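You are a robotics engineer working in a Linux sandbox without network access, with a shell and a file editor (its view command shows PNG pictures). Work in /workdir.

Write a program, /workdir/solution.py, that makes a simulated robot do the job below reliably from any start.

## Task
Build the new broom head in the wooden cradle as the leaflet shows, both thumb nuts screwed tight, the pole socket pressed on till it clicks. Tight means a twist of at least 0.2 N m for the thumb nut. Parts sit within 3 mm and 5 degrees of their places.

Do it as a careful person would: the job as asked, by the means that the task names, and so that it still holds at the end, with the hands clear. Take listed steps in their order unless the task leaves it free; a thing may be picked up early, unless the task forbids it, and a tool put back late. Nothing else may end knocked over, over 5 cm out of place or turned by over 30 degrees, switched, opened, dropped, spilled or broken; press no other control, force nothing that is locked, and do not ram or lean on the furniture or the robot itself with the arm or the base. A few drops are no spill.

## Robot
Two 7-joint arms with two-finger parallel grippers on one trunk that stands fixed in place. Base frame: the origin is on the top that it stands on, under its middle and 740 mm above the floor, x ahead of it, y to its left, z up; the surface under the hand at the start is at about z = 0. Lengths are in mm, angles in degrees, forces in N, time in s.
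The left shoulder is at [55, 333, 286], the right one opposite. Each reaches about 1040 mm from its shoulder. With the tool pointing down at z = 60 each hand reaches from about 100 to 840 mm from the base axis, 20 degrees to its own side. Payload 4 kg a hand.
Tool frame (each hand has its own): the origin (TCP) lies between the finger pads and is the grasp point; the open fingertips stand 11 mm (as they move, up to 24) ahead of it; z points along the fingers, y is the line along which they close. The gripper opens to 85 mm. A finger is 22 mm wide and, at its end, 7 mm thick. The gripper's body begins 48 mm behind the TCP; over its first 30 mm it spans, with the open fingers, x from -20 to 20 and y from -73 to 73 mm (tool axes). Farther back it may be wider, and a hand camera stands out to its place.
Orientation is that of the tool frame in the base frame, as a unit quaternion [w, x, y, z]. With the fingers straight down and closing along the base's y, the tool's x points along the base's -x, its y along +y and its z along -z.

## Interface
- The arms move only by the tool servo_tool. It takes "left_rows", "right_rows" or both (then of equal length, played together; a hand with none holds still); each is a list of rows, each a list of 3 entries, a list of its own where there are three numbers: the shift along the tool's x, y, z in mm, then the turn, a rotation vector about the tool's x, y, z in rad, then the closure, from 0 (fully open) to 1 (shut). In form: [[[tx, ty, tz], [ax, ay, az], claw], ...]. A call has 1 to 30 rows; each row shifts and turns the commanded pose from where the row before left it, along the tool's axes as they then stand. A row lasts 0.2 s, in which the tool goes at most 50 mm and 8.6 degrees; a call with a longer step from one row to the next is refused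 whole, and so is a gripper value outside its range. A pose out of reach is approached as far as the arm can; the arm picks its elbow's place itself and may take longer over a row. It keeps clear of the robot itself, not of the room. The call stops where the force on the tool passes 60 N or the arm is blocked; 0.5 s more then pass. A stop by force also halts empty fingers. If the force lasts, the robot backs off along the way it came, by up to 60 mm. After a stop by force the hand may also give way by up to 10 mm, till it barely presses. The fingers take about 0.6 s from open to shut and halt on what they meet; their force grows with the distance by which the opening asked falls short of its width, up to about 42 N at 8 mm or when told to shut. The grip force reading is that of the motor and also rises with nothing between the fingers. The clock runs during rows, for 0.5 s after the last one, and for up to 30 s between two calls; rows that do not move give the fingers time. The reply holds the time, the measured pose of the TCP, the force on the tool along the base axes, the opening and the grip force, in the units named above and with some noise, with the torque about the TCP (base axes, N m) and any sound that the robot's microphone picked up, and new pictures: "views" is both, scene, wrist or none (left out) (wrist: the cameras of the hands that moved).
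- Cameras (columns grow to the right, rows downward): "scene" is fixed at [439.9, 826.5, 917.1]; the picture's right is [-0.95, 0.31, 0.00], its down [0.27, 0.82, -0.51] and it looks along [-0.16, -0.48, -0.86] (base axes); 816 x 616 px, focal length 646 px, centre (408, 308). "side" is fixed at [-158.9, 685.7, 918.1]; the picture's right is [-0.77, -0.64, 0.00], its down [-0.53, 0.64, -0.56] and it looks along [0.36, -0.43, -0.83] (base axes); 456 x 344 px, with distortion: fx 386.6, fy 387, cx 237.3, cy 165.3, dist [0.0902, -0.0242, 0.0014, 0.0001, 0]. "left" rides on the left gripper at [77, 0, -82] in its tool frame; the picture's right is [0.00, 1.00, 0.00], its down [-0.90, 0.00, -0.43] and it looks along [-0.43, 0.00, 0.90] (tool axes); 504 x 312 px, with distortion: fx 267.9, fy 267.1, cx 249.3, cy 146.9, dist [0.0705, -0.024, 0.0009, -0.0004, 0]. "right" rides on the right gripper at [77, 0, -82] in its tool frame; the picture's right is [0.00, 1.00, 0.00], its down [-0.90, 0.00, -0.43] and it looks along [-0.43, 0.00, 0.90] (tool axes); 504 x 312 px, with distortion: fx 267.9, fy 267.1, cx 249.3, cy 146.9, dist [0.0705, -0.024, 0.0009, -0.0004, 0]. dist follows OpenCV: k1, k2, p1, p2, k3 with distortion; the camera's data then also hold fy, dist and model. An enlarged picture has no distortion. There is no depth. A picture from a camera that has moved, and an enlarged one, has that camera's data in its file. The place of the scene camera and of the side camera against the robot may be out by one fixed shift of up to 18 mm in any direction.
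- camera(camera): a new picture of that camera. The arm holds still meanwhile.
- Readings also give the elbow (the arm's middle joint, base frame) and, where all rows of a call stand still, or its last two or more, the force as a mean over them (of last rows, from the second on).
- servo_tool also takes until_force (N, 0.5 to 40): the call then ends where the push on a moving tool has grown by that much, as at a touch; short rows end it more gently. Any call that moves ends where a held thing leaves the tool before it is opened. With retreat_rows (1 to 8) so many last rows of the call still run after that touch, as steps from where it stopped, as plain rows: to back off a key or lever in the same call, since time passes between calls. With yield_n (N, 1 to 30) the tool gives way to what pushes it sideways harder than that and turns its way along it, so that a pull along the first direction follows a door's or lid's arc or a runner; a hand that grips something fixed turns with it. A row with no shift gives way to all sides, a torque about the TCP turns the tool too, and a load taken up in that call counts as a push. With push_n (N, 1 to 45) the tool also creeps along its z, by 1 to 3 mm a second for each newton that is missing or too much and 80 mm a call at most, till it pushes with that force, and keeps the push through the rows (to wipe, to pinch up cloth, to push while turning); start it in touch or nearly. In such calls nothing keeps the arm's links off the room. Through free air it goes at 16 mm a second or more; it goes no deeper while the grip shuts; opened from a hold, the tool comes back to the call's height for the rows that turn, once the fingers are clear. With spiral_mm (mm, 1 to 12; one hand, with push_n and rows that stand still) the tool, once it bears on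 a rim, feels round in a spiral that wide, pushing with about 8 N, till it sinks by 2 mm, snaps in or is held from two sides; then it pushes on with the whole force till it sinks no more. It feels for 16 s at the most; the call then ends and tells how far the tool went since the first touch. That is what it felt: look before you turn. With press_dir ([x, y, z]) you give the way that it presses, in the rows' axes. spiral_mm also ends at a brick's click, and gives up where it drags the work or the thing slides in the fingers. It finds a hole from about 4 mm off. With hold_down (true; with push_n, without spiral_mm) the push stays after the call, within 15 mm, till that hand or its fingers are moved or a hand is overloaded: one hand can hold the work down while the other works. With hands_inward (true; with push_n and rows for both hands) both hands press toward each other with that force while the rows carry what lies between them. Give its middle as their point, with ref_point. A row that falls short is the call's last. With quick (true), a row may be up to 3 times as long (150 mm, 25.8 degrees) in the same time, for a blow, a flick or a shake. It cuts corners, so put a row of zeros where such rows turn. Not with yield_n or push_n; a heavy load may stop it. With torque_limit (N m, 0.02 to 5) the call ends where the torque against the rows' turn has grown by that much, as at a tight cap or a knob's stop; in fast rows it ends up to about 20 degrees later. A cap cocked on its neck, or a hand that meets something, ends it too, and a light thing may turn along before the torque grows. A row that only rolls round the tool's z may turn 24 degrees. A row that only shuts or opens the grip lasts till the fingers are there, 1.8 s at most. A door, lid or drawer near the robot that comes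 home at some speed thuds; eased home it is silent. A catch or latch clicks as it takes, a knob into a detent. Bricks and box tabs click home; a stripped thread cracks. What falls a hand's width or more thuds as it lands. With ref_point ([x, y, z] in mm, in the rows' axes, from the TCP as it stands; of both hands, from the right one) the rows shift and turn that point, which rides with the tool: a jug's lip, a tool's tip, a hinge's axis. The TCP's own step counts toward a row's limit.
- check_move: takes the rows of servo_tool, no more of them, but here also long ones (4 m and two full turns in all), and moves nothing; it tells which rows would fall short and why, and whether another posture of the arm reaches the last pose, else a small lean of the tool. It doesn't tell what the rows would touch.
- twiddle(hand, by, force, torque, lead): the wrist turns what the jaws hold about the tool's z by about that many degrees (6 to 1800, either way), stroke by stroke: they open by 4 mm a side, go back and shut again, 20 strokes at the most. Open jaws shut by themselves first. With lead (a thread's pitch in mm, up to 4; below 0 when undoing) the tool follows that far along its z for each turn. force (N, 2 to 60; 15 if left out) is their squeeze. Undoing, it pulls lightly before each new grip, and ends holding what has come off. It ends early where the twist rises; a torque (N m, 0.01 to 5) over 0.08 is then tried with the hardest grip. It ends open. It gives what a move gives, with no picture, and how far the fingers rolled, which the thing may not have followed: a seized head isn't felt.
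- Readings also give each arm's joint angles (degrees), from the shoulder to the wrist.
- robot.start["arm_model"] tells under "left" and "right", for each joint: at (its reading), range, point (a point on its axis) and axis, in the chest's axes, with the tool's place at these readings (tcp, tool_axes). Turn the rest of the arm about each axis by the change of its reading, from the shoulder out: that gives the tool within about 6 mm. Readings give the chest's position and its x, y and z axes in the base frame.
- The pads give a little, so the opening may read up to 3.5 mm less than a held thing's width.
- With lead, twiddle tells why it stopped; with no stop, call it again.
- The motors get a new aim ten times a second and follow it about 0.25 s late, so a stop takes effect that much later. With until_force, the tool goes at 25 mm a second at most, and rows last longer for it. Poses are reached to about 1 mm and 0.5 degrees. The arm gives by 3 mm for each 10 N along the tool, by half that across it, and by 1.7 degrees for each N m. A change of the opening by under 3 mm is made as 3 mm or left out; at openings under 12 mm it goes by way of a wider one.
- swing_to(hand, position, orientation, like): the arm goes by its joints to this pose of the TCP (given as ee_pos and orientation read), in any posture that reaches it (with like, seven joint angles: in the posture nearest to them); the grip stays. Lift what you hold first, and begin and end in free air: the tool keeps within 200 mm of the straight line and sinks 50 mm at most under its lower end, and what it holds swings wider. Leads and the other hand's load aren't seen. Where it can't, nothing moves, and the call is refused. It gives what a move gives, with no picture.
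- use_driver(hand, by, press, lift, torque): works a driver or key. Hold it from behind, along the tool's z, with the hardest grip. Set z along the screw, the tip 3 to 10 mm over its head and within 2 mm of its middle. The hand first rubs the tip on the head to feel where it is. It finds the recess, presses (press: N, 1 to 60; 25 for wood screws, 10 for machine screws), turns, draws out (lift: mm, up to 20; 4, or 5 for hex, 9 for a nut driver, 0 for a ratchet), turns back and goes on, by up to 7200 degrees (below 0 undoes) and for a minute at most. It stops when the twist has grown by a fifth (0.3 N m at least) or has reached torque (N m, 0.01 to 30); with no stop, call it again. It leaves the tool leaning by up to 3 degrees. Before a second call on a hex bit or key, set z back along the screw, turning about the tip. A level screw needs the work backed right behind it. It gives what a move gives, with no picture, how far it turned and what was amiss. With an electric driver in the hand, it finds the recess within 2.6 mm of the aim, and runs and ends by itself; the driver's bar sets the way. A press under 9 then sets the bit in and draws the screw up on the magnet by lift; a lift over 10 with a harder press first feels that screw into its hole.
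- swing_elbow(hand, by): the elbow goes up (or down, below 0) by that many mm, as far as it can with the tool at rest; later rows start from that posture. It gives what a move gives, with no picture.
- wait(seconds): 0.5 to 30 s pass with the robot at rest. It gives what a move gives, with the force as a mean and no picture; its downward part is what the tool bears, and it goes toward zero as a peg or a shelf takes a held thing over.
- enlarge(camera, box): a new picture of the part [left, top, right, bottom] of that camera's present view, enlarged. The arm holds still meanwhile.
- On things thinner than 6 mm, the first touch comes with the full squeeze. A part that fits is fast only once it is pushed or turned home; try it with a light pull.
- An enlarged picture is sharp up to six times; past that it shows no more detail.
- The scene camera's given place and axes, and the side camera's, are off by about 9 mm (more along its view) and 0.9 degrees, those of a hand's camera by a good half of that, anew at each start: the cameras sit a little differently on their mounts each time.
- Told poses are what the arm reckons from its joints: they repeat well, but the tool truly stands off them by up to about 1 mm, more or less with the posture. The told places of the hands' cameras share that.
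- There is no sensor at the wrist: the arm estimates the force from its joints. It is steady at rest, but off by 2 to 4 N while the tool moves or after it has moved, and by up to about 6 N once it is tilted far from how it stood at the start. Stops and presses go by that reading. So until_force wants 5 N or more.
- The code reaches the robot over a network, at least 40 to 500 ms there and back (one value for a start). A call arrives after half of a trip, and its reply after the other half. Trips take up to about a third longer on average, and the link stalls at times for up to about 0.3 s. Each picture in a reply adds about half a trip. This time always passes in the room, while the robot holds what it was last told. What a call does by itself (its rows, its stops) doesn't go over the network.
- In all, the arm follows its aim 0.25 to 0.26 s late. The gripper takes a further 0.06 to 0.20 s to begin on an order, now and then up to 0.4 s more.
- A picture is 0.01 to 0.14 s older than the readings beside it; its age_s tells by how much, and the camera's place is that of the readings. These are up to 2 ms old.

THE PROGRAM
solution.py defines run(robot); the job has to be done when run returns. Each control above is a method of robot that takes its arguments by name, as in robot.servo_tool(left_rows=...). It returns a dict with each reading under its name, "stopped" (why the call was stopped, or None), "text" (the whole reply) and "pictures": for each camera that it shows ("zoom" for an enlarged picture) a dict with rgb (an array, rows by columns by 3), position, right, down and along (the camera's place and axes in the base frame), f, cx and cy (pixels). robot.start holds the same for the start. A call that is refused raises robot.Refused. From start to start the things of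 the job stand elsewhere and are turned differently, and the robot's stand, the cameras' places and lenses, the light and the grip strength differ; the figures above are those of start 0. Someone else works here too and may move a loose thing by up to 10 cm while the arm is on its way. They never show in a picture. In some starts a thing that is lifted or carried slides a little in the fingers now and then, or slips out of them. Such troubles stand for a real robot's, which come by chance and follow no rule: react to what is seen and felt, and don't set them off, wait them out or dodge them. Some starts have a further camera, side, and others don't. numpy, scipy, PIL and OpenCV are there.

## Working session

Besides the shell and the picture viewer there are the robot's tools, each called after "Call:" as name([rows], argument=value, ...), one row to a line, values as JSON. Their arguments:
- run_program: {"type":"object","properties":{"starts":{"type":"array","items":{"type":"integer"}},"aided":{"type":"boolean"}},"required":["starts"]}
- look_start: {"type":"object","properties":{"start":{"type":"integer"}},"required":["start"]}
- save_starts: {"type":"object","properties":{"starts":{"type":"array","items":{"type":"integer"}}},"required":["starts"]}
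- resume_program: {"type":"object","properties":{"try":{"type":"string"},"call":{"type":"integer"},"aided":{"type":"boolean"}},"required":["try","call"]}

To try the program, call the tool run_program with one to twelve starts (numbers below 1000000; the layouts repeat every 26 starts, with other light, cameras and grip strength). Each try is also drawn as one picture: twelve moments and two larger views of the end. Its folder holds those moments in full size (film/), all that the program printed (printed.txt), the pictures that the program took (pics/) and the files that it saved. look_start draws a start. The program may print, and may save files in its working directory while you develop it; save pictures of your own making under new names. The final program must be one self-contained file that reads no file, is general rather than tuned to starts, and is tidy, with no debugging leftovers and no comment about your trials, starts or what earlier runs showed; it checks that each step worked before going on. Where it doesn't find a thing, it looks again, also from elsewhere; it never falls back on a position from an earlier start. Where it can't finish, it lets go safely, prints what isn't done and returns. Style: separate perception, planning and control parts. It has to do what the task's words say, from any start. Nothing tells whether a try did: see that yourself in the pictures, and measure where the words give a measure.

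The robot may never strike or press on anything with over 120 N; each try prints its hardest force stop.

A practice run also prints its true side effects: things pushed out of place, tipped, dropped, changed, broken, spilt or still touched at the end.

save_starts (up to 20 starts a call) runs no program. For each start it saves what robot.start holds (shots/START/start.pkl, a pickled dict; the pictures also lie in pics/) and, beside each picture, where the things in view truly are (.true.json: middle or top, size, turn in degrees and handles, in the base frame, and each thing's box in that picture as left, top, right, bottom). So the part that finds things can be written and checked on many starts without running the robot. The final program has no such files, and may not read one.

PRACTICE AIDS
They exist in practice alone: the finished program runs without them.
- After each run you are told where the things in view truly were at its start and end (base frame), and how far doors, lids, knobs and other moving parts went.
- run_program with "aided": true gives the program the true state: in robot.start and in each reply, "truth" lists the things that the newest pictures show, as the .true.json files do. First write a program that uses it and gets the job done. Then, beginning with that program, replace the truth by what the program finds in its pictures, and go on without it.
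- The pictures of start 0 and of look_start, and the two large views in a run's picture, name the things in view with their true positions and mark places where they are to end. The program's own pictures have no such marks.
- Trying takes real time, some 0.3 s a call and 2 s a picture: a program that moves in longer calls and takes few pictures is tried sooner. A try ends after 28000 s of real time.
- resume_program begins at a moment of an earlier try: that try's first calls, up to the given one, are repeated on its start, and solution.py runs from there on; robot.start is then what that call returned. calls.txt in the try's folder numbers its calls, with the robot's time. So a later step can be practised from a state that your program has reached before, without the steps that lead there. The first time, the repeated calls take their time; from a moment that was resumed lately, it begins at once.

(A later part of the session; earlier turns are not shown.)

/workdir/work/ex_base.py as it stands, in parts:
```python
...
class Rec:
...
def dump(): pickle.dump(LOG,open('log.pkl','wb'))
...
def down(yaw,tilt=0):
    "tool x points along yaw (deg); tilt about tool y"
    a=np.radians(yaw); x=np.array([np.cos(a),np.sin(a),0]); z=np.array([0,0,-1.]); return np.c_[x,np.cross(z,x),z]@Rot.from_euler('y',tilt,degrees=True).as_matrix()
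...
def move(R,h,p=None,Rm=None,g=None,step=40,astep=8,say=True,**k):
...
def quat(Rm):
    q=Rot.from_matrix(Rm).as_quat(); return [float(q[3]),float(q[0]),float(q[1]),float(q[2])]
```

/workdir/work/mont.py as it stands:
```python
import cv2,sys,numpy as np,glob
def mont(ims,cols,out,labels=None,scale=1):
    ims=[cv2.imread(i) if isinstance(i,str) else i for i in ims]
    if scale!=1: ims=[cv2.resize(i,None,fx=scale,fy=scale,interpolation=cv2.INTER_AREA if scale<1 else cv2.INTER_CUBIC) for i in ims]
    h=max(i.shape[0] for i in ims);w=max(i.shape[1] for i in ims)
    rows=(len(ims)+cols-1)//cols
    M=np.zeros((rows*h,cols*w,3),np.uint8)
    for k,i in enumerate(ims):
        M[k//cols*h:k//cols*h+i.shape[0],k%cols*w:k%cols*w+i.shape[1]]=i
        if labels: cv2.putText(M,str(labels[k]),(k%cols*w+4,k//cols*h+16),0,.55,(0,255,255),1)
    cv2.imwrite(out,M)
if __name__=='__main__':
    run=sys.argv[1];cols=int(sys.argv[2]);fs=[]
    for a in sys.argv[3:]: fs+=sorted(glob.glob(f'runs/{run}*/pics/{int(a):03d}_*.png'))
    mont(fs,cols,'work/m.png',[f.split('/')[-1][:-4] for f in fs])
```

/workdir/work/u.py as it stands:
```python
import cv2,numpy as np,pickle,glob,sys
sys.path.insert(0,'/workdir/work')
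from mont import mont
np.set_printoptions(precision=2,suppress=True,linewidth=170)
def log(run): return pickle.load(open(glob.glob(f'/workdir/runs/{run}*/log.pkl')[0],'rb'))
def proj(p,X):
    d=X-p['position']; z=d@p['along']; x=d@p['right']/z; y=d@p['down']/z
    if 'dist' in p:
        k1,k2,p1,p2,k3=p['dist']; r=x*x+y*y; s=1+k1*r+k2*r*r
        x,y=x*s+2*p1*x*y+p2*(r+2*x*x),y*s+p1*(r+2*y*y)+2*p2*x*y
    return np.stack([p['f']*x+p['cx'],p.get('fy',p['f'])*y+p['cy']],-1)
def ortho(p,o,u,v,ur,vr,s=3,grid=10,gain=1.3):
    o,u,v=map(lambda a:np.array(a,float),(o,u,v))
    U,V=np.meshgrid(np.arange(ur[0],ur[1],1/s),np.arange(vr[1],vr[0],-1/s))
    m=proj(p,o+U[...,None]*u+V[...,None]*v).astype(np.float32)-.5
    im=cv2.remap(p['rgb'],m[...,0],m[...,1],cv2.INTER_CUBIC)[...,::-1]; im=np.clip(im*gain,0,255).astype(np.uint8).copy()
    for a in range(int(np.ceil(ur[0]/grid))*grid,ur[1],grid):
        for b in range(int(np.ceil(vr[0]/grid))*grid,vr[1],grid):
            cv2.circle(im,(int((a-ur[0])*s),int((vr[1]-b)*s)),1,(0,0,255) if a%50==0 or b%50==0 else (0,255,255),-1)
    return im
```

View /workdir/work/m.png

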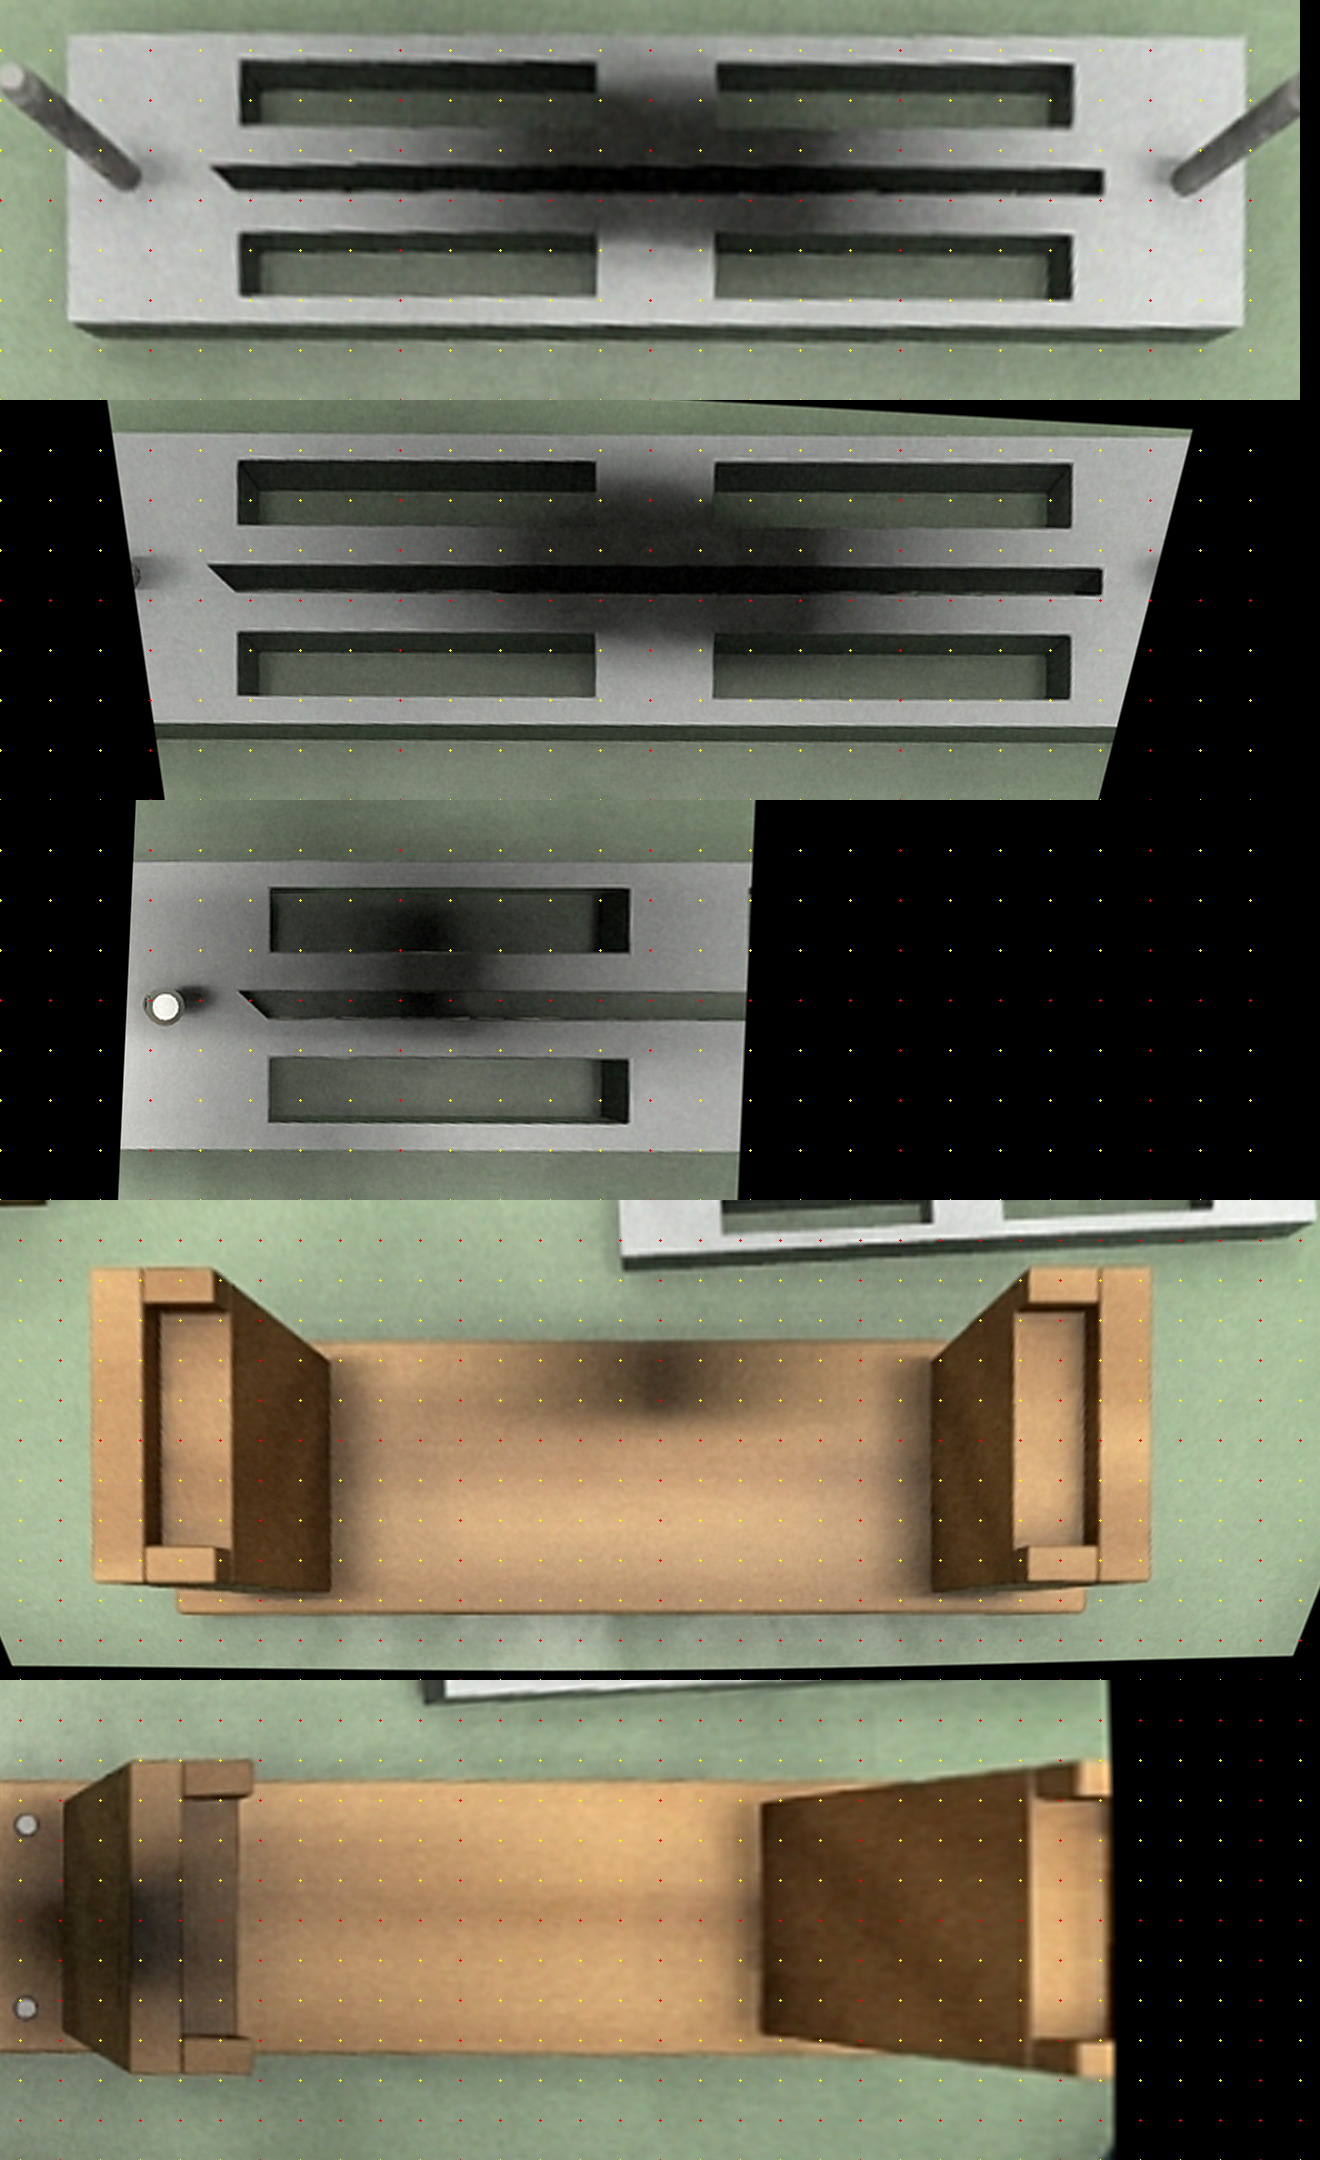

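```bash
mkdir -p /workdir/src; cd /workdir/work; cat > dimfit.py <<'E'
"""dev: joint fit of part dimensions, poses, camera mounts"""
from u import *
from scipy.spatial.transform import Rotation as Rot
def rv(w): return Rot.from_rotvec(w).as_matrix()
def T(R=np.eye(3),t=(0,0,0)):
    M=np.eye(4);M[:3,:3]=R;M[:3,3]=t;return M
def Tz(x,y,z,yaw): return T(rv([0,0,np.radians(yaw)]),(x,y,z))
def B(x0,x1,y0,y1,z0,z1): return [[min(x0,x1),min(y0,y1),z0],[max(x0,x1),max(y0,y1),z1]]
def frame(d):
    b=[]
    for s in(1,-1):
        b+=[B(-d['L'],d['L'],s*d['y2'],s*d['W'],0,d['T']),B(-d['L'],d['L'],s*d['y0'],s*d['y1'],0,d['T']),B(s*d['x0'],s*d['L'],-d['W'],d['W'],0,d['T']),B(-d['x1'],d['x1'],s*d['y0'],s*d['W'],0,d['T'])]
        b+=[B(t*d['x2'],t*d['L'],s*d['y0'],s*d['W'],0,d['T']) for t in(1,-1)]
    return b,[(s*d['sx'],0,d['T'],d['sh'],d['sr'],d['sr']) for s in(1,-1)],[]
def cradle(d):
    b=[B(-d['BL'],d['BL'],-d['BW'],d['BW'],0,d['BT'])]
    for s in(1,-1):
        b+=[B(s*d['x0'],s*d['x2'],-d['W'],d['W'],1,d['zf']),B(s*d['x1'],s*d['x2'],-d['W'],d['W'],1,d['zt'])]+[B(s*d['x0'],s*d['x2'],t*d['w'],t*d['W'],1,d['zt']) for t in(1,-1)]
    return b,[],[]
def block(d):
    return [B(-d['L'],d['L'],-d['W'],d['W'],d['z1'],d['z2']),B(-d['tl'],d['tl'],-d['tw'],d['tw'],d['z2']-1,d['z3']),B(-d['bl'],d['bl'],-d['bw'],d['bw'],d['z0'],d['z1']+1)],[],[]
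def holder(d): return [B(-d['L'],d['L'],-d['W'],d['W'],0,d['H'])],[],[]
def cover(d): return [B(-d['L'],d['L'],-d['W'],d['W'],0,d['H'])],[(0,0,d['H'],d['zb'],d['rb'],d['rb']),(0,0,d['zb'],d['zs'],d['rs'],d['rs'])],[(s*d['hx'],0,d['H'],d['hr'],1) for s in(1,-1)]
def nut(d): return [],[(0,0,d['z0'],d['H'],d['r'],d['r'])],[(0,0,d['H'],d['hr'],1)]
def socket(d): return [],[(0,0,0,d['H'],d['r0'],d['r1'])],[(0,0,0,d['h0'],-1),(0,0,d['H'],d['h1'],1)]
def inside(P,b): return ((P[:,None]>b[None,:,0])&(P[:,None]<b[None,:,1])).all(-1).any(1)
def blocked(P,eye,b,c):
    d=eye-P; d/=np.linalg.norm(d,axis=1)[:,None]; d[np.abs(d)<1e-9]=1e-9; hit=np.zeros(len(P),bool)
    if len(b):
        t0=(b[None,:,0]+.02-P[:,None])/d[:,None];t1=(b[None,:,1]-.02-P[:,None])/d[:,None]
        hit|=(np.minimum(t0,t1).max(-1).clip(0.3)<np.maximum(t0,t1).min(-1)).any(1)
    for x,y,z0,z1,r0,r1 in c:
        ts=np.r_[np.arange(.6,6,.6),np.arange(6,200,2.)]
        Q=P[:,None]+ts[None,:,None]*d[:,None]; f=(Q[...,2]-z0)/(z1-z0)
        hit|=((f>.001)&(f<.999)&(np.hypot(Q[...,0]-x,Q[...,1]-y)<r0+(r1-r0)*f-.1)).any(1)
    return hit
def samples(fn,d,eye,ref,step=3):
    "points, tangents for dims d; layout is taken from ref dims"
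    b,c,r=fn(d);b=np.array(b,float).reshape(-1,2,3);b0=np.array(fn(ref)[0],float).reshape(-1,2,3);P=[];D=[];N=[]
    for bb,b00 in zip(b,b0):
        for a in range(3):
            n=int((b00[1,a]-b00[0,a])/step)
            if n<1: continue
            o=[k for k in range(3) if k!=a]
            for i in(0,1):
                for j in(0,1):
                    w=np.zeros((n,3));w[:,a]=(np.arange(n)+.5)/n;w[:,o[0]]=i;w[:,o[1]]=j
                    P.append(bb[0]*(1-w)+bb[1]*w);D.append(np.tile(np.eye(3)[a],(n,1)));N.append(np.full(n,a))
    def ring(x,y,z,rad,k):
        t=np.arange(20)*np.pi/10+.05;P.append(np.c_[x+rad*np.cos(t),y+rad*np.sin(t),np.full(20,z)]);D.append(np.c_[-np.sin(t),np.cos(t),0*t]);N.append(np.full(20,k))
    for x,y,z0,z1,r0,r1 in c:
        ring(x,y,z0,r0,-1);ring(x,y,z1,r1,-1)
        e=eye[:2]-(x,y);q=(r0+(r1-r0)*(eye[2]-z0)/(z1-z0))/np.linalg.norm(e);f=np.linspace(.1,.9,8)
        for s in(1,-1):
            t=np.arctan2(e[1],e[0])+s*np.arccos(np.clip(q,-1,1));rad=r0+(r1-r0)*f
            P.append(np.c_[x+rad*np.cos(t),y+rad*np.sin(t),z0+(z1-z0)*f]);dd=P[-1][-1]-P[-1][0];D.append(np.tile(dd/np.linalg.norm(dd),(8,1)));N.append(np.full(8,-1))
    for x,y,z,rad,s in r: ring(x,y,z,rad,-1)
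    P,D,N=map(np.concatenate,(P,D,N))
    return P,D,N,b,c
def keep(P,N,b):
    ok=np.ones(len(P),bool)
    for a in range(3):
        m=N==a
        if not m.any(): continue
        o=[k for k in range(3) if k!=a];cnt=0
        for i in(-1,1):
            for j in(-1,1):
                e=np.zeros(3);e[o]=i*.1,j*.1;cnt=cnt+inside(P[m]+e,b)
        ok[m]=cnt%2==1
    _,u=np.unique(np.round(P/1.5),axis=0,return_index=True);m=np.zeros(len(P),bool);m[u]=1
    return ok&(m|(N<0))
FING=np.array([B(-13,13,s*41,s*62,-60,14) for s in(1,-1)],float)
MOUNT=T(np.array([[0,1,0],[-.9026,0,-.4305],[-.4305,0,.9026]]).T,(77,0,-82))
class V:
    def __init__(s,p,cam):
        s.p=p;s.cam=cam;s.T0=T(Rot.from_matrix(np.c_[p['right'],p['down'],p['along']]).as_matrix(),p['position']);s.e=np.zeros(6);s.img=cv2.GaussianBlur(p['rgb'].astype(np.float32),(0,0),.6)
        s.kind=cam+('z' if 'dist' not in p else '')
    def T(s,S): c=S[s.cam]; return T(np.eye(3),s.e[:3])@s.T0@T(rv(c[3:]+s.e[3:]),c[:3])
    def px(s,S,X):
        M=s.T(S);k=S[s.kind+'k'];q=dict(s.p,position=M[:3,3],right=M[:3,0],down=M[:3,1],along=M[:3,2]);u=proj(q,X)
        c=np.array([q['cx'],q['cy']]);w=(u-c)/q['f'];return c+(u-c)*(1+k[0]+k[1]*(w*w).sum(-1,keepdims=True))
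def search(v,uv,t,R):
    n=np.c_[-t[:,1],t[:,0]];s=np.arange(-R-1,R+1.01,.5)
    Q=uv[:,None,None]+s[None,:,None,None]*n[:,None,None]+np.array([-1,0,1])[None,None,:,None]*t[:,None,None]-.5
    I=cv2.remap(v.img,Q[...,0].reshape(len(uv),-1).astype(np.float32),Q[...,1].reshape(len(uv),-1).astype(np.float32),cv2.INTER_CUBIC).reshape(len(uv),len(s),3,3).mean(2)
    g=np.linalg.norm(I[:,2:]-I[:,:-2],axis=-1);s=s[1:-1]
    pk=(g[:,1:-1]>g[:,:-2])&(g[:,1:-1]>=g[:,2:])&(g[:,1:-1]>3)
    sc=np.where(pk,np.sqrt(g[:,1:-1])*np.exp(-.5*(s[1:-1]/(R*.6))**2),0);k=sc.argmax(1)+1;i=np.arange(len(uv))
    a,b,c=g[i,k-1],g[i,k],g[i,k+1];off=s[k]+.25*(a-c)/np.minimum(a-2*b+c,-1e-6)
    return uv+off[:,None]*n,n,sc.max(1)>0,b
def solve(views,objs,dims,fixed,S,ranges,freek=True,pe=.3,verbose=True):
    """objs: list of dict(kind,fn,T,dof,views,hand)"""
    for R in ranges:
        ref={k:dict(d) for k,d in dims.items()};obs=[]
        W=lambda o,v:(o['T'] if 'rel' not in o else o['rel'](v,S)@o['T'])
        for vi,v in enumerate(views):
            C=v.T(S)
            for oi,o in enumerate(objs):
                if 'views' in o and vi not in o['views']: continue
                Tm=W(o,v);eye=(np.linalg.inv(Tm)@C)[:3,3];P,D,N,b,c=samples(o['fn'],dims[o['kind']],eye,ref[o['kind']]);X=P@Tm[:3,:3].T+Tm[:3,3]
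                z=(X-C[:3,3])@C[:3,2];uv=v.px(S,X);H,Wd=v.img.shape[:2]
                ok=keep(P,N,b)&(z>30)&(uv>5).all(1)&(uv<(Wd-5,H-5)).all(1)&(np.linalg.norm(X-C[:3,3],axis=1)<z*1.6)
                for o2 in objs:
                    if not ok.any() or('views' in o2 and vi not in o2['views']): continue
                    I=np.linalg.inv(W(o2,v));b2,c2,_=o2['fn'](dims[o2['kind']]);ok[ok]&=~blocked(X[ok]@I[:3,:3].T+I[:3,3],(I@C)[:3,3],np.array(b2,float).reshape(-1,2,3),c2)
                if v.cam!='scene' and ok.any(): I=np.linalg.inv(C@np.linalg.inv(MOUNT));ok[ok]&=~blocked(X[ok]@I[:3,:3].T+I[:3,3],MOUNT[:3,3],FING,[])
                if ok.sum()<10: continue
                t=v.px(S,X[ok]+D[ok]@Tm[:3,:3].T)-uv[ok];t/=np.linalg.norm(t,axis=1)[:,None]
                q,n,f,g=search(v,uv[ok],t,R*(1.5 if v.p['f']>400 and R>2 else 1));idx=np.where(ok)[0][f]
                if len(idx)>5: obs.append([vi,oi,eye,idx,q[f],n[f],np.minimum(g[f]/15,1),P[idx]])
        par=[('c',k,i,(5 if i<3 else .01)*(2 if k=='scene' else 1)) for k in S if not k.endswith('k') for i in range(6)]+[('c',k,i,.01 if freek else 1e-7) for k in S if k.endswith('k') for i in range(2)]
        par+=[('v',vi,i,pe if i<3 else .0005) for vi in range(len(views)) for i in range(6)]+[('o',oi,i,1e3) for oi,o in enumerate(objs) for i in o['dof']]+[('d',k,n,2) for k in dims for n in dims[k] if (k,n) not in fixed and k not in fixed]
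        def res(ob,Tm=None,P=None):
            v=views[ob[0]];Tm=W(objs[ob[1]],v);P=ob[7] if P is None else P;return((v.px(S,P@Tm[:3,:3].T+Tm[:3,3])-ob[4])*ob[5]).sum(1)
        def add(p,x):
            if p[0]=='c':S[p[1]][p[2]]+=x
            if p[0]=='v':views[p[1]].e[p[2]]+=x
            if p[0]=='d':dims[p[1]][p[2]]+=x
            if p[0]=='o':
                o=objs[p[1]];e=np.eye(3)[p[2]%3]*x
                if p[2]<3:o['T'][:3,3]+=e
                else:o['T'][:3,:3]=rv(e)@o['T'][:3,:3]
        r0=[res(ob) for ob in obs];ofs=np.cumsum([0]+[len(r) for r in r0]);J=np.zeros((ofs[-1],len(par)),np.float32)
        for j,p in enumerate(par):
            add(p,1e-4)
            for m,ob in enumerate(obs):
                v=views[ob[0]];o=objs[ob[1]]
                if (p[0]=='c' and p[1] in(v.cam,v.kind+'k'))or(p[0]=='v' and p[1]==ob[0])or(p[0]=='o' and p[1]==ob[1]): J[ofs[m]:ofs[m+1],j]=(res(ob)-r0[m])/1e-4
                if p[0]=='d' and p[1]==o['kind']: J[ofs[m]:ofs[m+1],j]=(res(ob,P=samples(o['fn'],dims[o['kind']],ob[2],ref[o['kind']])[0][ob[3]])-r0[m])/1e-4
            add(p,-1e-4)
        r=np.concatenate(r0);w0=np.concatenate([ob[6] for ob in obs]);x=np.zeros(len(par));sg=np.array([p[3] for p in par],float)
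        if R>3: sg[[p[0]=='d' for p in par]]=.02
        cur=np.array([S[p[1]][p[2]] if p[0]=='c' else views[p[1]].e[p[2]] if p[0]=='v' else 0 for p in par])
        for it in range(4):
            e=r+J@x;w=w0/(1+(e/(R*.3))**2)**2/.8**2;A=(J.T*w).astype(float)@J+np.diag(sg**-2.);x=np.linalg.solve(A,-(J.T*w)@r-cur/sg**2)
        for p,d in zip(par,x):add(p,d)
        if verbose: print(R,len(r),'med',np.median(np.abs(e)).round(3),'step',np.abs(x).max().round(2))
    return obs
def draw(v,vi,obs,objs,S,sc=2):
    im=cv2.resize(np.clip(v.p['rgb'][...,::-1]*1.3,0,255).astype(np.uint8),None,fx=sc,fy=sc,interpolation=cv2.INTER_CUBIC)
    for ob in obs:
        if ob[0]!=vi: continue
        o=objs[ob[1]];Tm=(o['T'] if 'rel' not in o else o['rel'](v,S)@o['T']);uv=v.px(S,ob[7]@Tm[:3,:3].T+Tm[:3,3]);e=np.abs(((uv-ob[4])*ob[5]).sum(1))
        for a,b in zip(uv,e): cv2.circle(im,(int(a[0]*sc),int(a[1]*sc)),1,(0,255,0) if b<.6 else(0,0,255),-1)
    return im
def views_of(L):
    out=[]
    for i,(n,k,o) in enumerate(L):
        for c,p in o.get('pictures',{}).items():
            cam=k['camera'] if c=='zoom' else c
            v=V(p,cam);v.i=i;out.append(v)
    return out
def newS(cams): 
    S={}
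    for c in cams: S[c]=np.zeros(6);S[c+'k']=np.zeros(2);S[c+'zk']=np.zeros(2)
    return S
DIMS=dict(frame=dict(L=114,W=28,T=10,x0=86.7,x1=11.5,x2=81,y0=2.7,y1=10.3,y2=22.9,sx=102,sh=49,sr=3),
 cradle=dict(BL=150,BW=44,BT=8,x0=99,x1=115.5,x2=128,W=38,w=29,zf=72,zt=80),
 block=dict(L=37,W=7.5,z1=71,z2=75,z3=88,tl=18,tw=4.5,bl=33,bw=5.5,z0=30),strip=dict(L=88,W=4,z1=71,z2=75,z3=88,tl=15,tw=4,bl=85,bw=1.5,z0=24),
 bh=dict(L=100,W=50,H=36),sh=dict(L=100,W=25,H=30),cover=dict(L=114,W=28,H=27,zb=29,rb=15,zs=45,rs=6,hx=102,hr=3.6),nut=dict(z0=3,H=16,r=13,hr=3))
E
cat > c.py <<'E'
from dimfit import *
L=log('003');views=[v for v in views_of(L) if v.cam=='left' and v.i and v.i<42]
S=newS(['left']);dims={k:dict(DIMS[k]) for k in('frame','cradle')}
# rough start: per-view offsets seen in the rectified pictures
T0=views[0].T0; S['left'][:3]=T0[:3,:3].T@np.array([-3.5,1,-6])
objs=[dict(kind='frame',fn=frame,T=Tz(406,201,0,-87),dof=[0,1,5]),dict(kind='cradle',fn=cradle,T=Tz(300,311,0,-90),dof=[0,1,5])]
fixed={('frame','L'),('frame','W')}
obs=solve(views,objs,dims,fixed,S,[8,6,4,4,3,3,2,2,2,1.5,1.5])
print(S,{k:{n:round(float(x),2) for n,x in d.items()} for k,d in dims.items()})
for o in objs: print(o['T'][:3,3],Rot.from_matrix(o['T'][:3,:3]).as_rotvec(degrees=True))
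print(np.array([np.r_[v.e[:3],np.degrees(v.e[3:])] for v in views[::2]]))
mont([draw(views[i],i,obs,objs,S,1.5) for i in(2,5,8,19)],2,'m.png')
pickle.dump((S,dims,objs),open('fit1.pkl','wb'))
E
time python3 c.py
```

```text
8 22716 med 0.392 step 1.67
6 22511 med 0.287 step 0.81
4 22479 med 0.204 step 0.27
4 22296 med 0.179 step 0.19
3 22221 med 0.141 step 1.22
3 22048 med 0.134 step 0.15
2 21981 med 0.13 step 0.46
2 21971 med 0.128 step 0.25
2 21958 med 0.128 step 0.08
1.5 21849 med 0.124 step 0.14
1.5 21823 med 0.123 step 0.07
{'left': array([ 0.  , -3.2 ,  4.02,  0.01, -0.  ,  0.  ]), 'leftk': array([-0.,  0.]), 'leftzk': array([-0., -0.])} {'frame': {'L': 114.0, 'W': 28.0, 'T': 11.57, 'x0': 86.63, 'x1': 11.4, 'x2': 80.69, 'y0': 2.71, 'y1': 10.19, 'y2': 22.8, 'sx': 102.19, 'sh': 50.68, 'sr': 2.93}, 'cradle': {'BL': 150.6, 'BW': 45.2, 'BT': 7.47, 'x0': 98.56, 'x1': 115.66, 'x2': 128.21, 'W': 37.96, 'w': 29.53, 'zf': 72.89, 'zt': 81.18}}
[404.98 199.83   0.  ] [  0.    0.  -87.3]
[299.4  309.53   0.  ] [ -0.    -0.   -90.18]
[[ 0.13  0.06 -0.07 -0.01  0.01 -0.02]
 [-0.13  0.34 -0.35  0.03 -0.    0.11]
 [ 0.02 -0.05 -0.1  -0.   -0.01  0.01]
 [ 0.23 -0.4  -0.14 -0.02  0.03 -0.04]
 [-0.45  0.49 -0.28  0.03 -0.02  0.  ]
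 [-0.25  0.08  0.11  0.01 -0.   -0.01]
 [-0.04 -0.17 -0.13 -0.02 -0.01 -0.03]
 [-0.12  0.06 -0.04 -0.01  0.   -0.03]
 [-0.12 -0.09  0.06 -0.02 -0.01 -0.03]
 [ 0.26  0.08  0.5  -0.02  0.01  0.01]
 [ 0.04 -0.31  0.32 -0.01 -0.01  0.03]
 [ 0.28 -0.1   0.14  0.    0.    0.02]]
real	0m23.066s
user	0m25.245s
sys	0m0.441s
```

View /workdir/work/m.png

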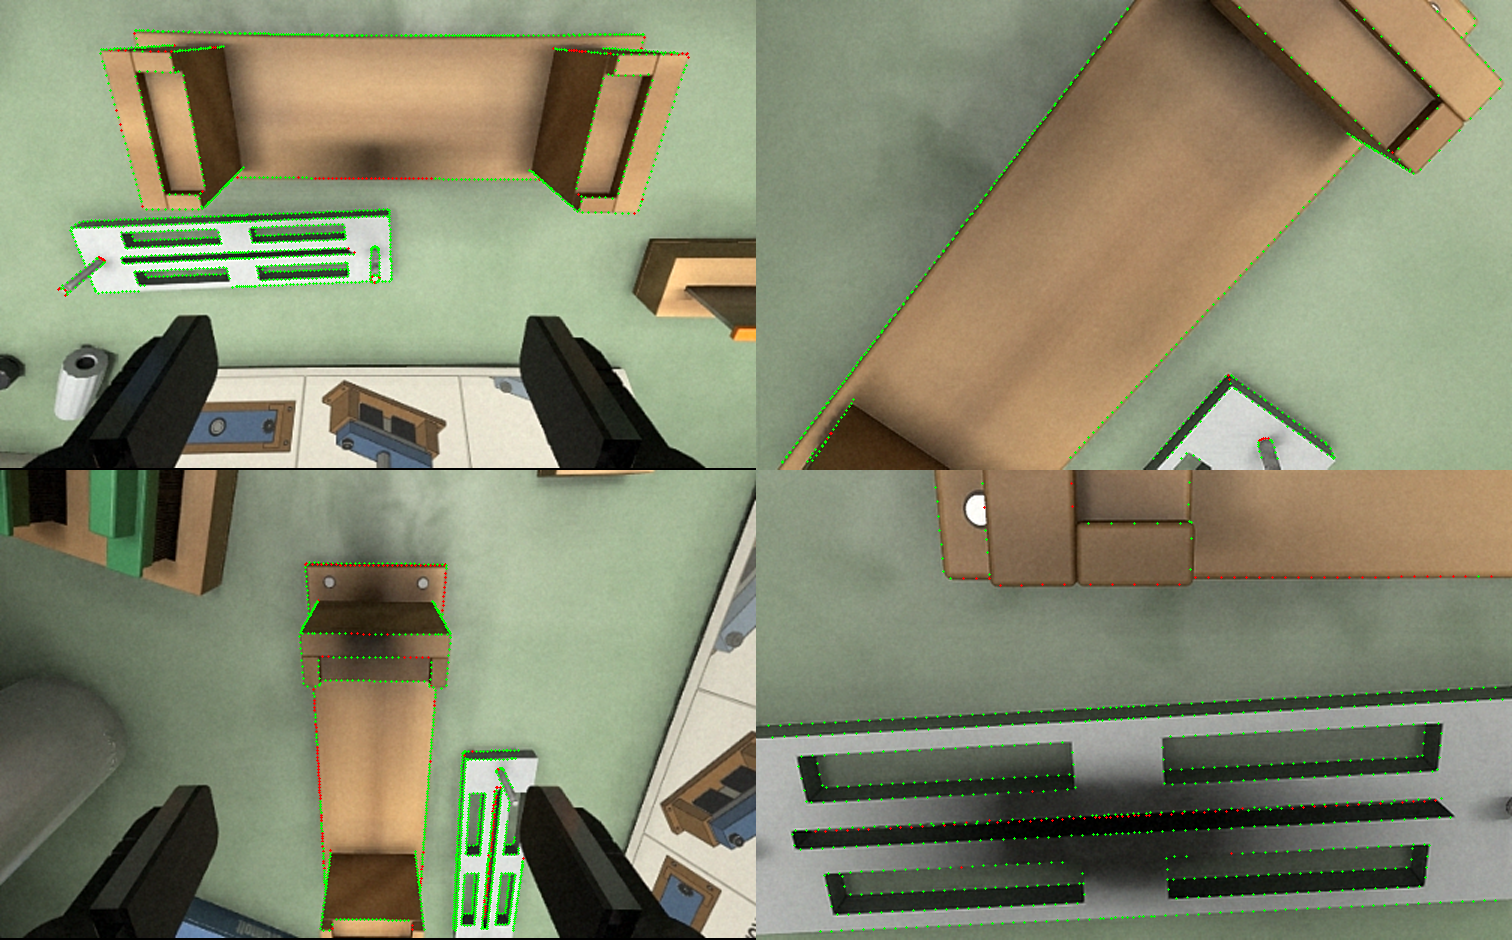

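```bash
cd /workdir; cat work/ex_base.py > solution.py; cat >> solution.py <<'E'
def run(robot):
    R=Rec(robot); t=time.time(); h='left'
    Z=[[0,0,0],[0,0,0],0]
    def show(tag,o): print(tag,o['clock'],o[h+'_ee_pos'],o[h+'_orientation'],o[h+'_ft_force'],o[h+'_joint angles'],o['stopped'])
    try:
        move(R,'right',[368,-150,330])
        o=R.swing_to(hand=h,position=[320,330,200],orientation=quat(down(90)),like=[0,0,0,125,0,55,-90]); show('swing',o)
        for i in range(3): show('zero',R.servo_tool(left_rows=[Z]))
        show('wait',R.wait(seconds=2))
        for ax in range(3):
          for d in [.3]*4+[-.3]*6:
            v=[0,0,0];v[ax]=d
            show(f'ax{ax} {d}',R.servo_tool(left_rows=[[v,[0,0,0],0]]))
        for d in [.003]*3+[-.003]*4: show(f'rz {d}',R.servo_tool(left_rows=[[[0,0,0],[0,0,d],0]]))
        for n in (1,3,10,20):
            show(f'down30 in {n}',R.servo_tool(left_rows=[[[0,0,30/n],[0,0,0],0]]*n)); show(' z',R.servo_tool(left_rows=[Z]*2))
            show(f'up30 in {n}',R.servo_tool(left_rows=[[[0,0,-30/n],[0,0,0],0]]*n)); show(' z',R.servo_tool(left_rows=[Z]*2))
        print(time.time()-t)
    finally: dump()
E
```

```text
(no output)
```

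Call:
run_program(starts=[0])

```text
start 0: the program ran to its end; ended at 65 s after 59 calls; force stops 0; side effects: none; picture: runs/004_start0/film.png
truly, at the start (base frame, mm): slotted frame middle [406.0, 201.0, 25.0], turned -87.0 degrees; bristle block middle [168.0, 611.0, 50.0], turned -108.0 degrees; bristle block middle [221.0, 594.0, 50.0], turned -108.0 degrees; bristle block middle [138.0, 516.0, 50.0], turned -108.0 degrees; bristle block middle [191.0, 499.0, 50.0], turned -108.0 degrees; squeegee strip middle [419.0, 609.0, 50.0], turned -89.0 degrees; head cover middle [173.0, 79.0, 23.0], turned -32.0 degrees; thumb nut middle [522.0, -15.0, 8.0], turned 11.0 degrees; thumb nut middle [451.0, -61.0, 8.0], turned -166.0 degrees; pole socket middle [531.0, 52.0, 15.0], turned -27.0 degrees; bristle holder middle [179.0, 555.0, 18.0], turned -108.0 degrees; strip holder middle [418.0, 609.0, 15.0], turned -89.0 degrees; leaflet middle [619.0, 311.0, 133.0], turned -89.0 degrees; refill carton middle [660.0, -130.0, 60.0], turned -96.0 degrees
truly, at the end (base frame, mm): slotted frame middle [406.0, 201.0, 25.0], turned -87.0 degrees; bristle block middle [168.0, 611.0, 50.0], turned -108.0 degrees; bristle block middle [221.0, 594.0, 50.0], turned -108.0 degrees; bristle block middle [138.0, 516.0, 50.0], turned -108.0 degrees; bristle block middle [191.0, 499.0, 50.0], turned -108.0 degrees; squeegee strip middle [419.0, 609.0, 50.0], turned -89.0 degrees; head cover middle [173.0, 79.0, 23.0], turned -32.0 degrees; thumb nut middle [522.0, -15.0, 8.0], turned 11.0 degrees; thumb nut middle [451.0, -61.0, 8.0], turned -166.0 degrees; pole socket middle [531.0, 52.0, 15.0], turned -27.0 degrees; leaflet middle [619.0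, 311.0, 133.0], turned -89.0 degrees; bristle holder middle [179.0, 555.0, 18.0], turned -108.0 degrees; strip holder middle [418.0, 609.0, 15.0], turned -89.0 degrees; refill carton middle [660.0, -130.0, 60.0], turned -96.0 degrees
[-9.0, 2.1, -9.0, 126.6, 0.4, 51.3, -89.7] None
rz -0.003 37.3 [319.1, 329.9, 200.4] [0.001, 0.71, 0.704, 0.001] [2.0, -0.2, -1.3] [-9.0, 2.1, -9.0, 126.6, 0.4, 51.3, -89.7] None
rz -0.003 38.1 [319.1, 329.9, 200.4] [0.001, 0.707, 0.708, 0.001] [1.6, -0.7, -1.7] [-9.0, 2.1, -9.0, 126.6, 0.4, 51.3, -90.3] None
rz -0.003 38.8 [319.1, 329.9, 200.4] [0.001, 0.707, 0.707, 0.001] [1.6, -0.8, -1.7] [-9.0, 2.1, -9.0, 126.6, 0.4, 51.3, -90.2] None
down30 in 1 39.6 [319.5, 328.8, 170.7] [0.0, 0.707, 0.707, 0.0] [2.0, -1.5, 0.7] [-8.4, 5.7, -9.0, 130.0, 1.2, 44.4, -91.4] None
 z 40.5 [319.5, 328.9, 171.1] [0.001, 0.707, 0.707, 0.001] [1.7, -1.3, 0.4] [-8.5, 5.6, -9.0, 130.0, 1.2, 44.4, -91.4] None
up30 in 1 41.3 [319.2, 329.7, 200.8] [0.002, 0.707, 0.708, 0.001] [0.7, -1.5, -1.4] [-8.8, 2.0, -8.8, 126.6, 0.3, 51.3, -90.3] None
 z 42.3 [319.2, 329.8, 200.3] [0.001, 0.707, 0.707, 0.001] [0.7, -1.2, -1.0] [-8.8, 2.1, -8.8, 126.6, 0.4, 51.3, -90.2] None
down30 in 3 43.4 [319.2, 329.4, 170.5] [0.0, 0.707, 0.707, 0.0] [2.2, -1.3, 0.8] [-8.3, 5.7, -8.8, 130.0, 1.2, 44.4, -91.3] None
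 z 44.4 [319.2, 329.4, 170.8] [0.001, 0.707, 0.707, 0.001] [2.2, -1.3, 0.7] [-8.3, 5.6, -8.8, 130.0, 1.2, 44.4, -91.3] None
up30 in 3 45.5 [319.2, 329.3, 201.0] [0.001, 0.707, 0.708, 0.001] [0.2, 0.2, -1.8] [-8.5, 2.0, -8.6, 126.6, 0.3, 51.4, -90.4] None
 z 46.5 [319.1, 329.1, 200.9] [0.001, 0.707, 0.707, 0.001] [0.4, 0.3, -1.8] [-8.5, 2.0, -8.6, 126.6, 0.3, 51.4, -90.4] None
down30 in 10 49.0 [319.5, 329.3, 170.2] [0.0, 0.707, 0.707, 0.0] [1.2, -2.0, 1.2] [-8.1, 5.7, -8.6, 130.0, 1.2, 44.3, -91.3] None
 z 50.0 [319.6, 329.3, 170.6] [0.001, 0.707, 0.707, 0.001] [1.2, -2.0, 1.2] [-8.1, 5.6, -8.6, 130.0, 1.1, 44.3, -91.3] None
up30 in 10 52.6 [319.2, 329.4, 200.5] [0.001, 0.707, 0.708, 0.001] [0.5, -0.4, -0.3] [-8.3, 2.1, -8.3, 126.6, 0.3, 51.2, -90.3] None
 z 53.5 [319.2, 329.4, 200.5] [0.001, 0.707, 0.707, 0.001] [0.6, -0.4, -0.4] [-8.3, 2.1, -8.3, 126.6, 0.3, 51.2, -90.3] None
down30 in 20 58.1 [319.7, 329.2, 170.4] [0.0, 0.707, 0.707, 0.0] [1.9, -0.4, 0.3] [-7.9, 5.7, -8.3, 130.0, 1.1, 44.3, -91.3] None
 z 59.0 [319.8, 329.2, 170.6] [0.001, 0.707, 0.707, 0.001] [1.8, -0.5, 0.4] [-7.9, 5.7, -8.3, 130.0, 1.1, 44.3, -91.3] None
up30 in 20 63.6 [319.4, 329.5, 200.3] [0.001, 0.707, 0.707, 0.001] [2.0, -1.8, -1.7] [-8.1, 2.1, -8.1, 126.6, 0.3, 51.2, -90.3] None
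 z 64.6 [319.4, 329.5, 200.1] [0.001, 0.707, 0.707, 0.001] [2.0, -1.9, -1.7] [-8.1, 2.1, -8.1, 126.6, 0.3, 51.2, -90.3] None
68.00186419487
```

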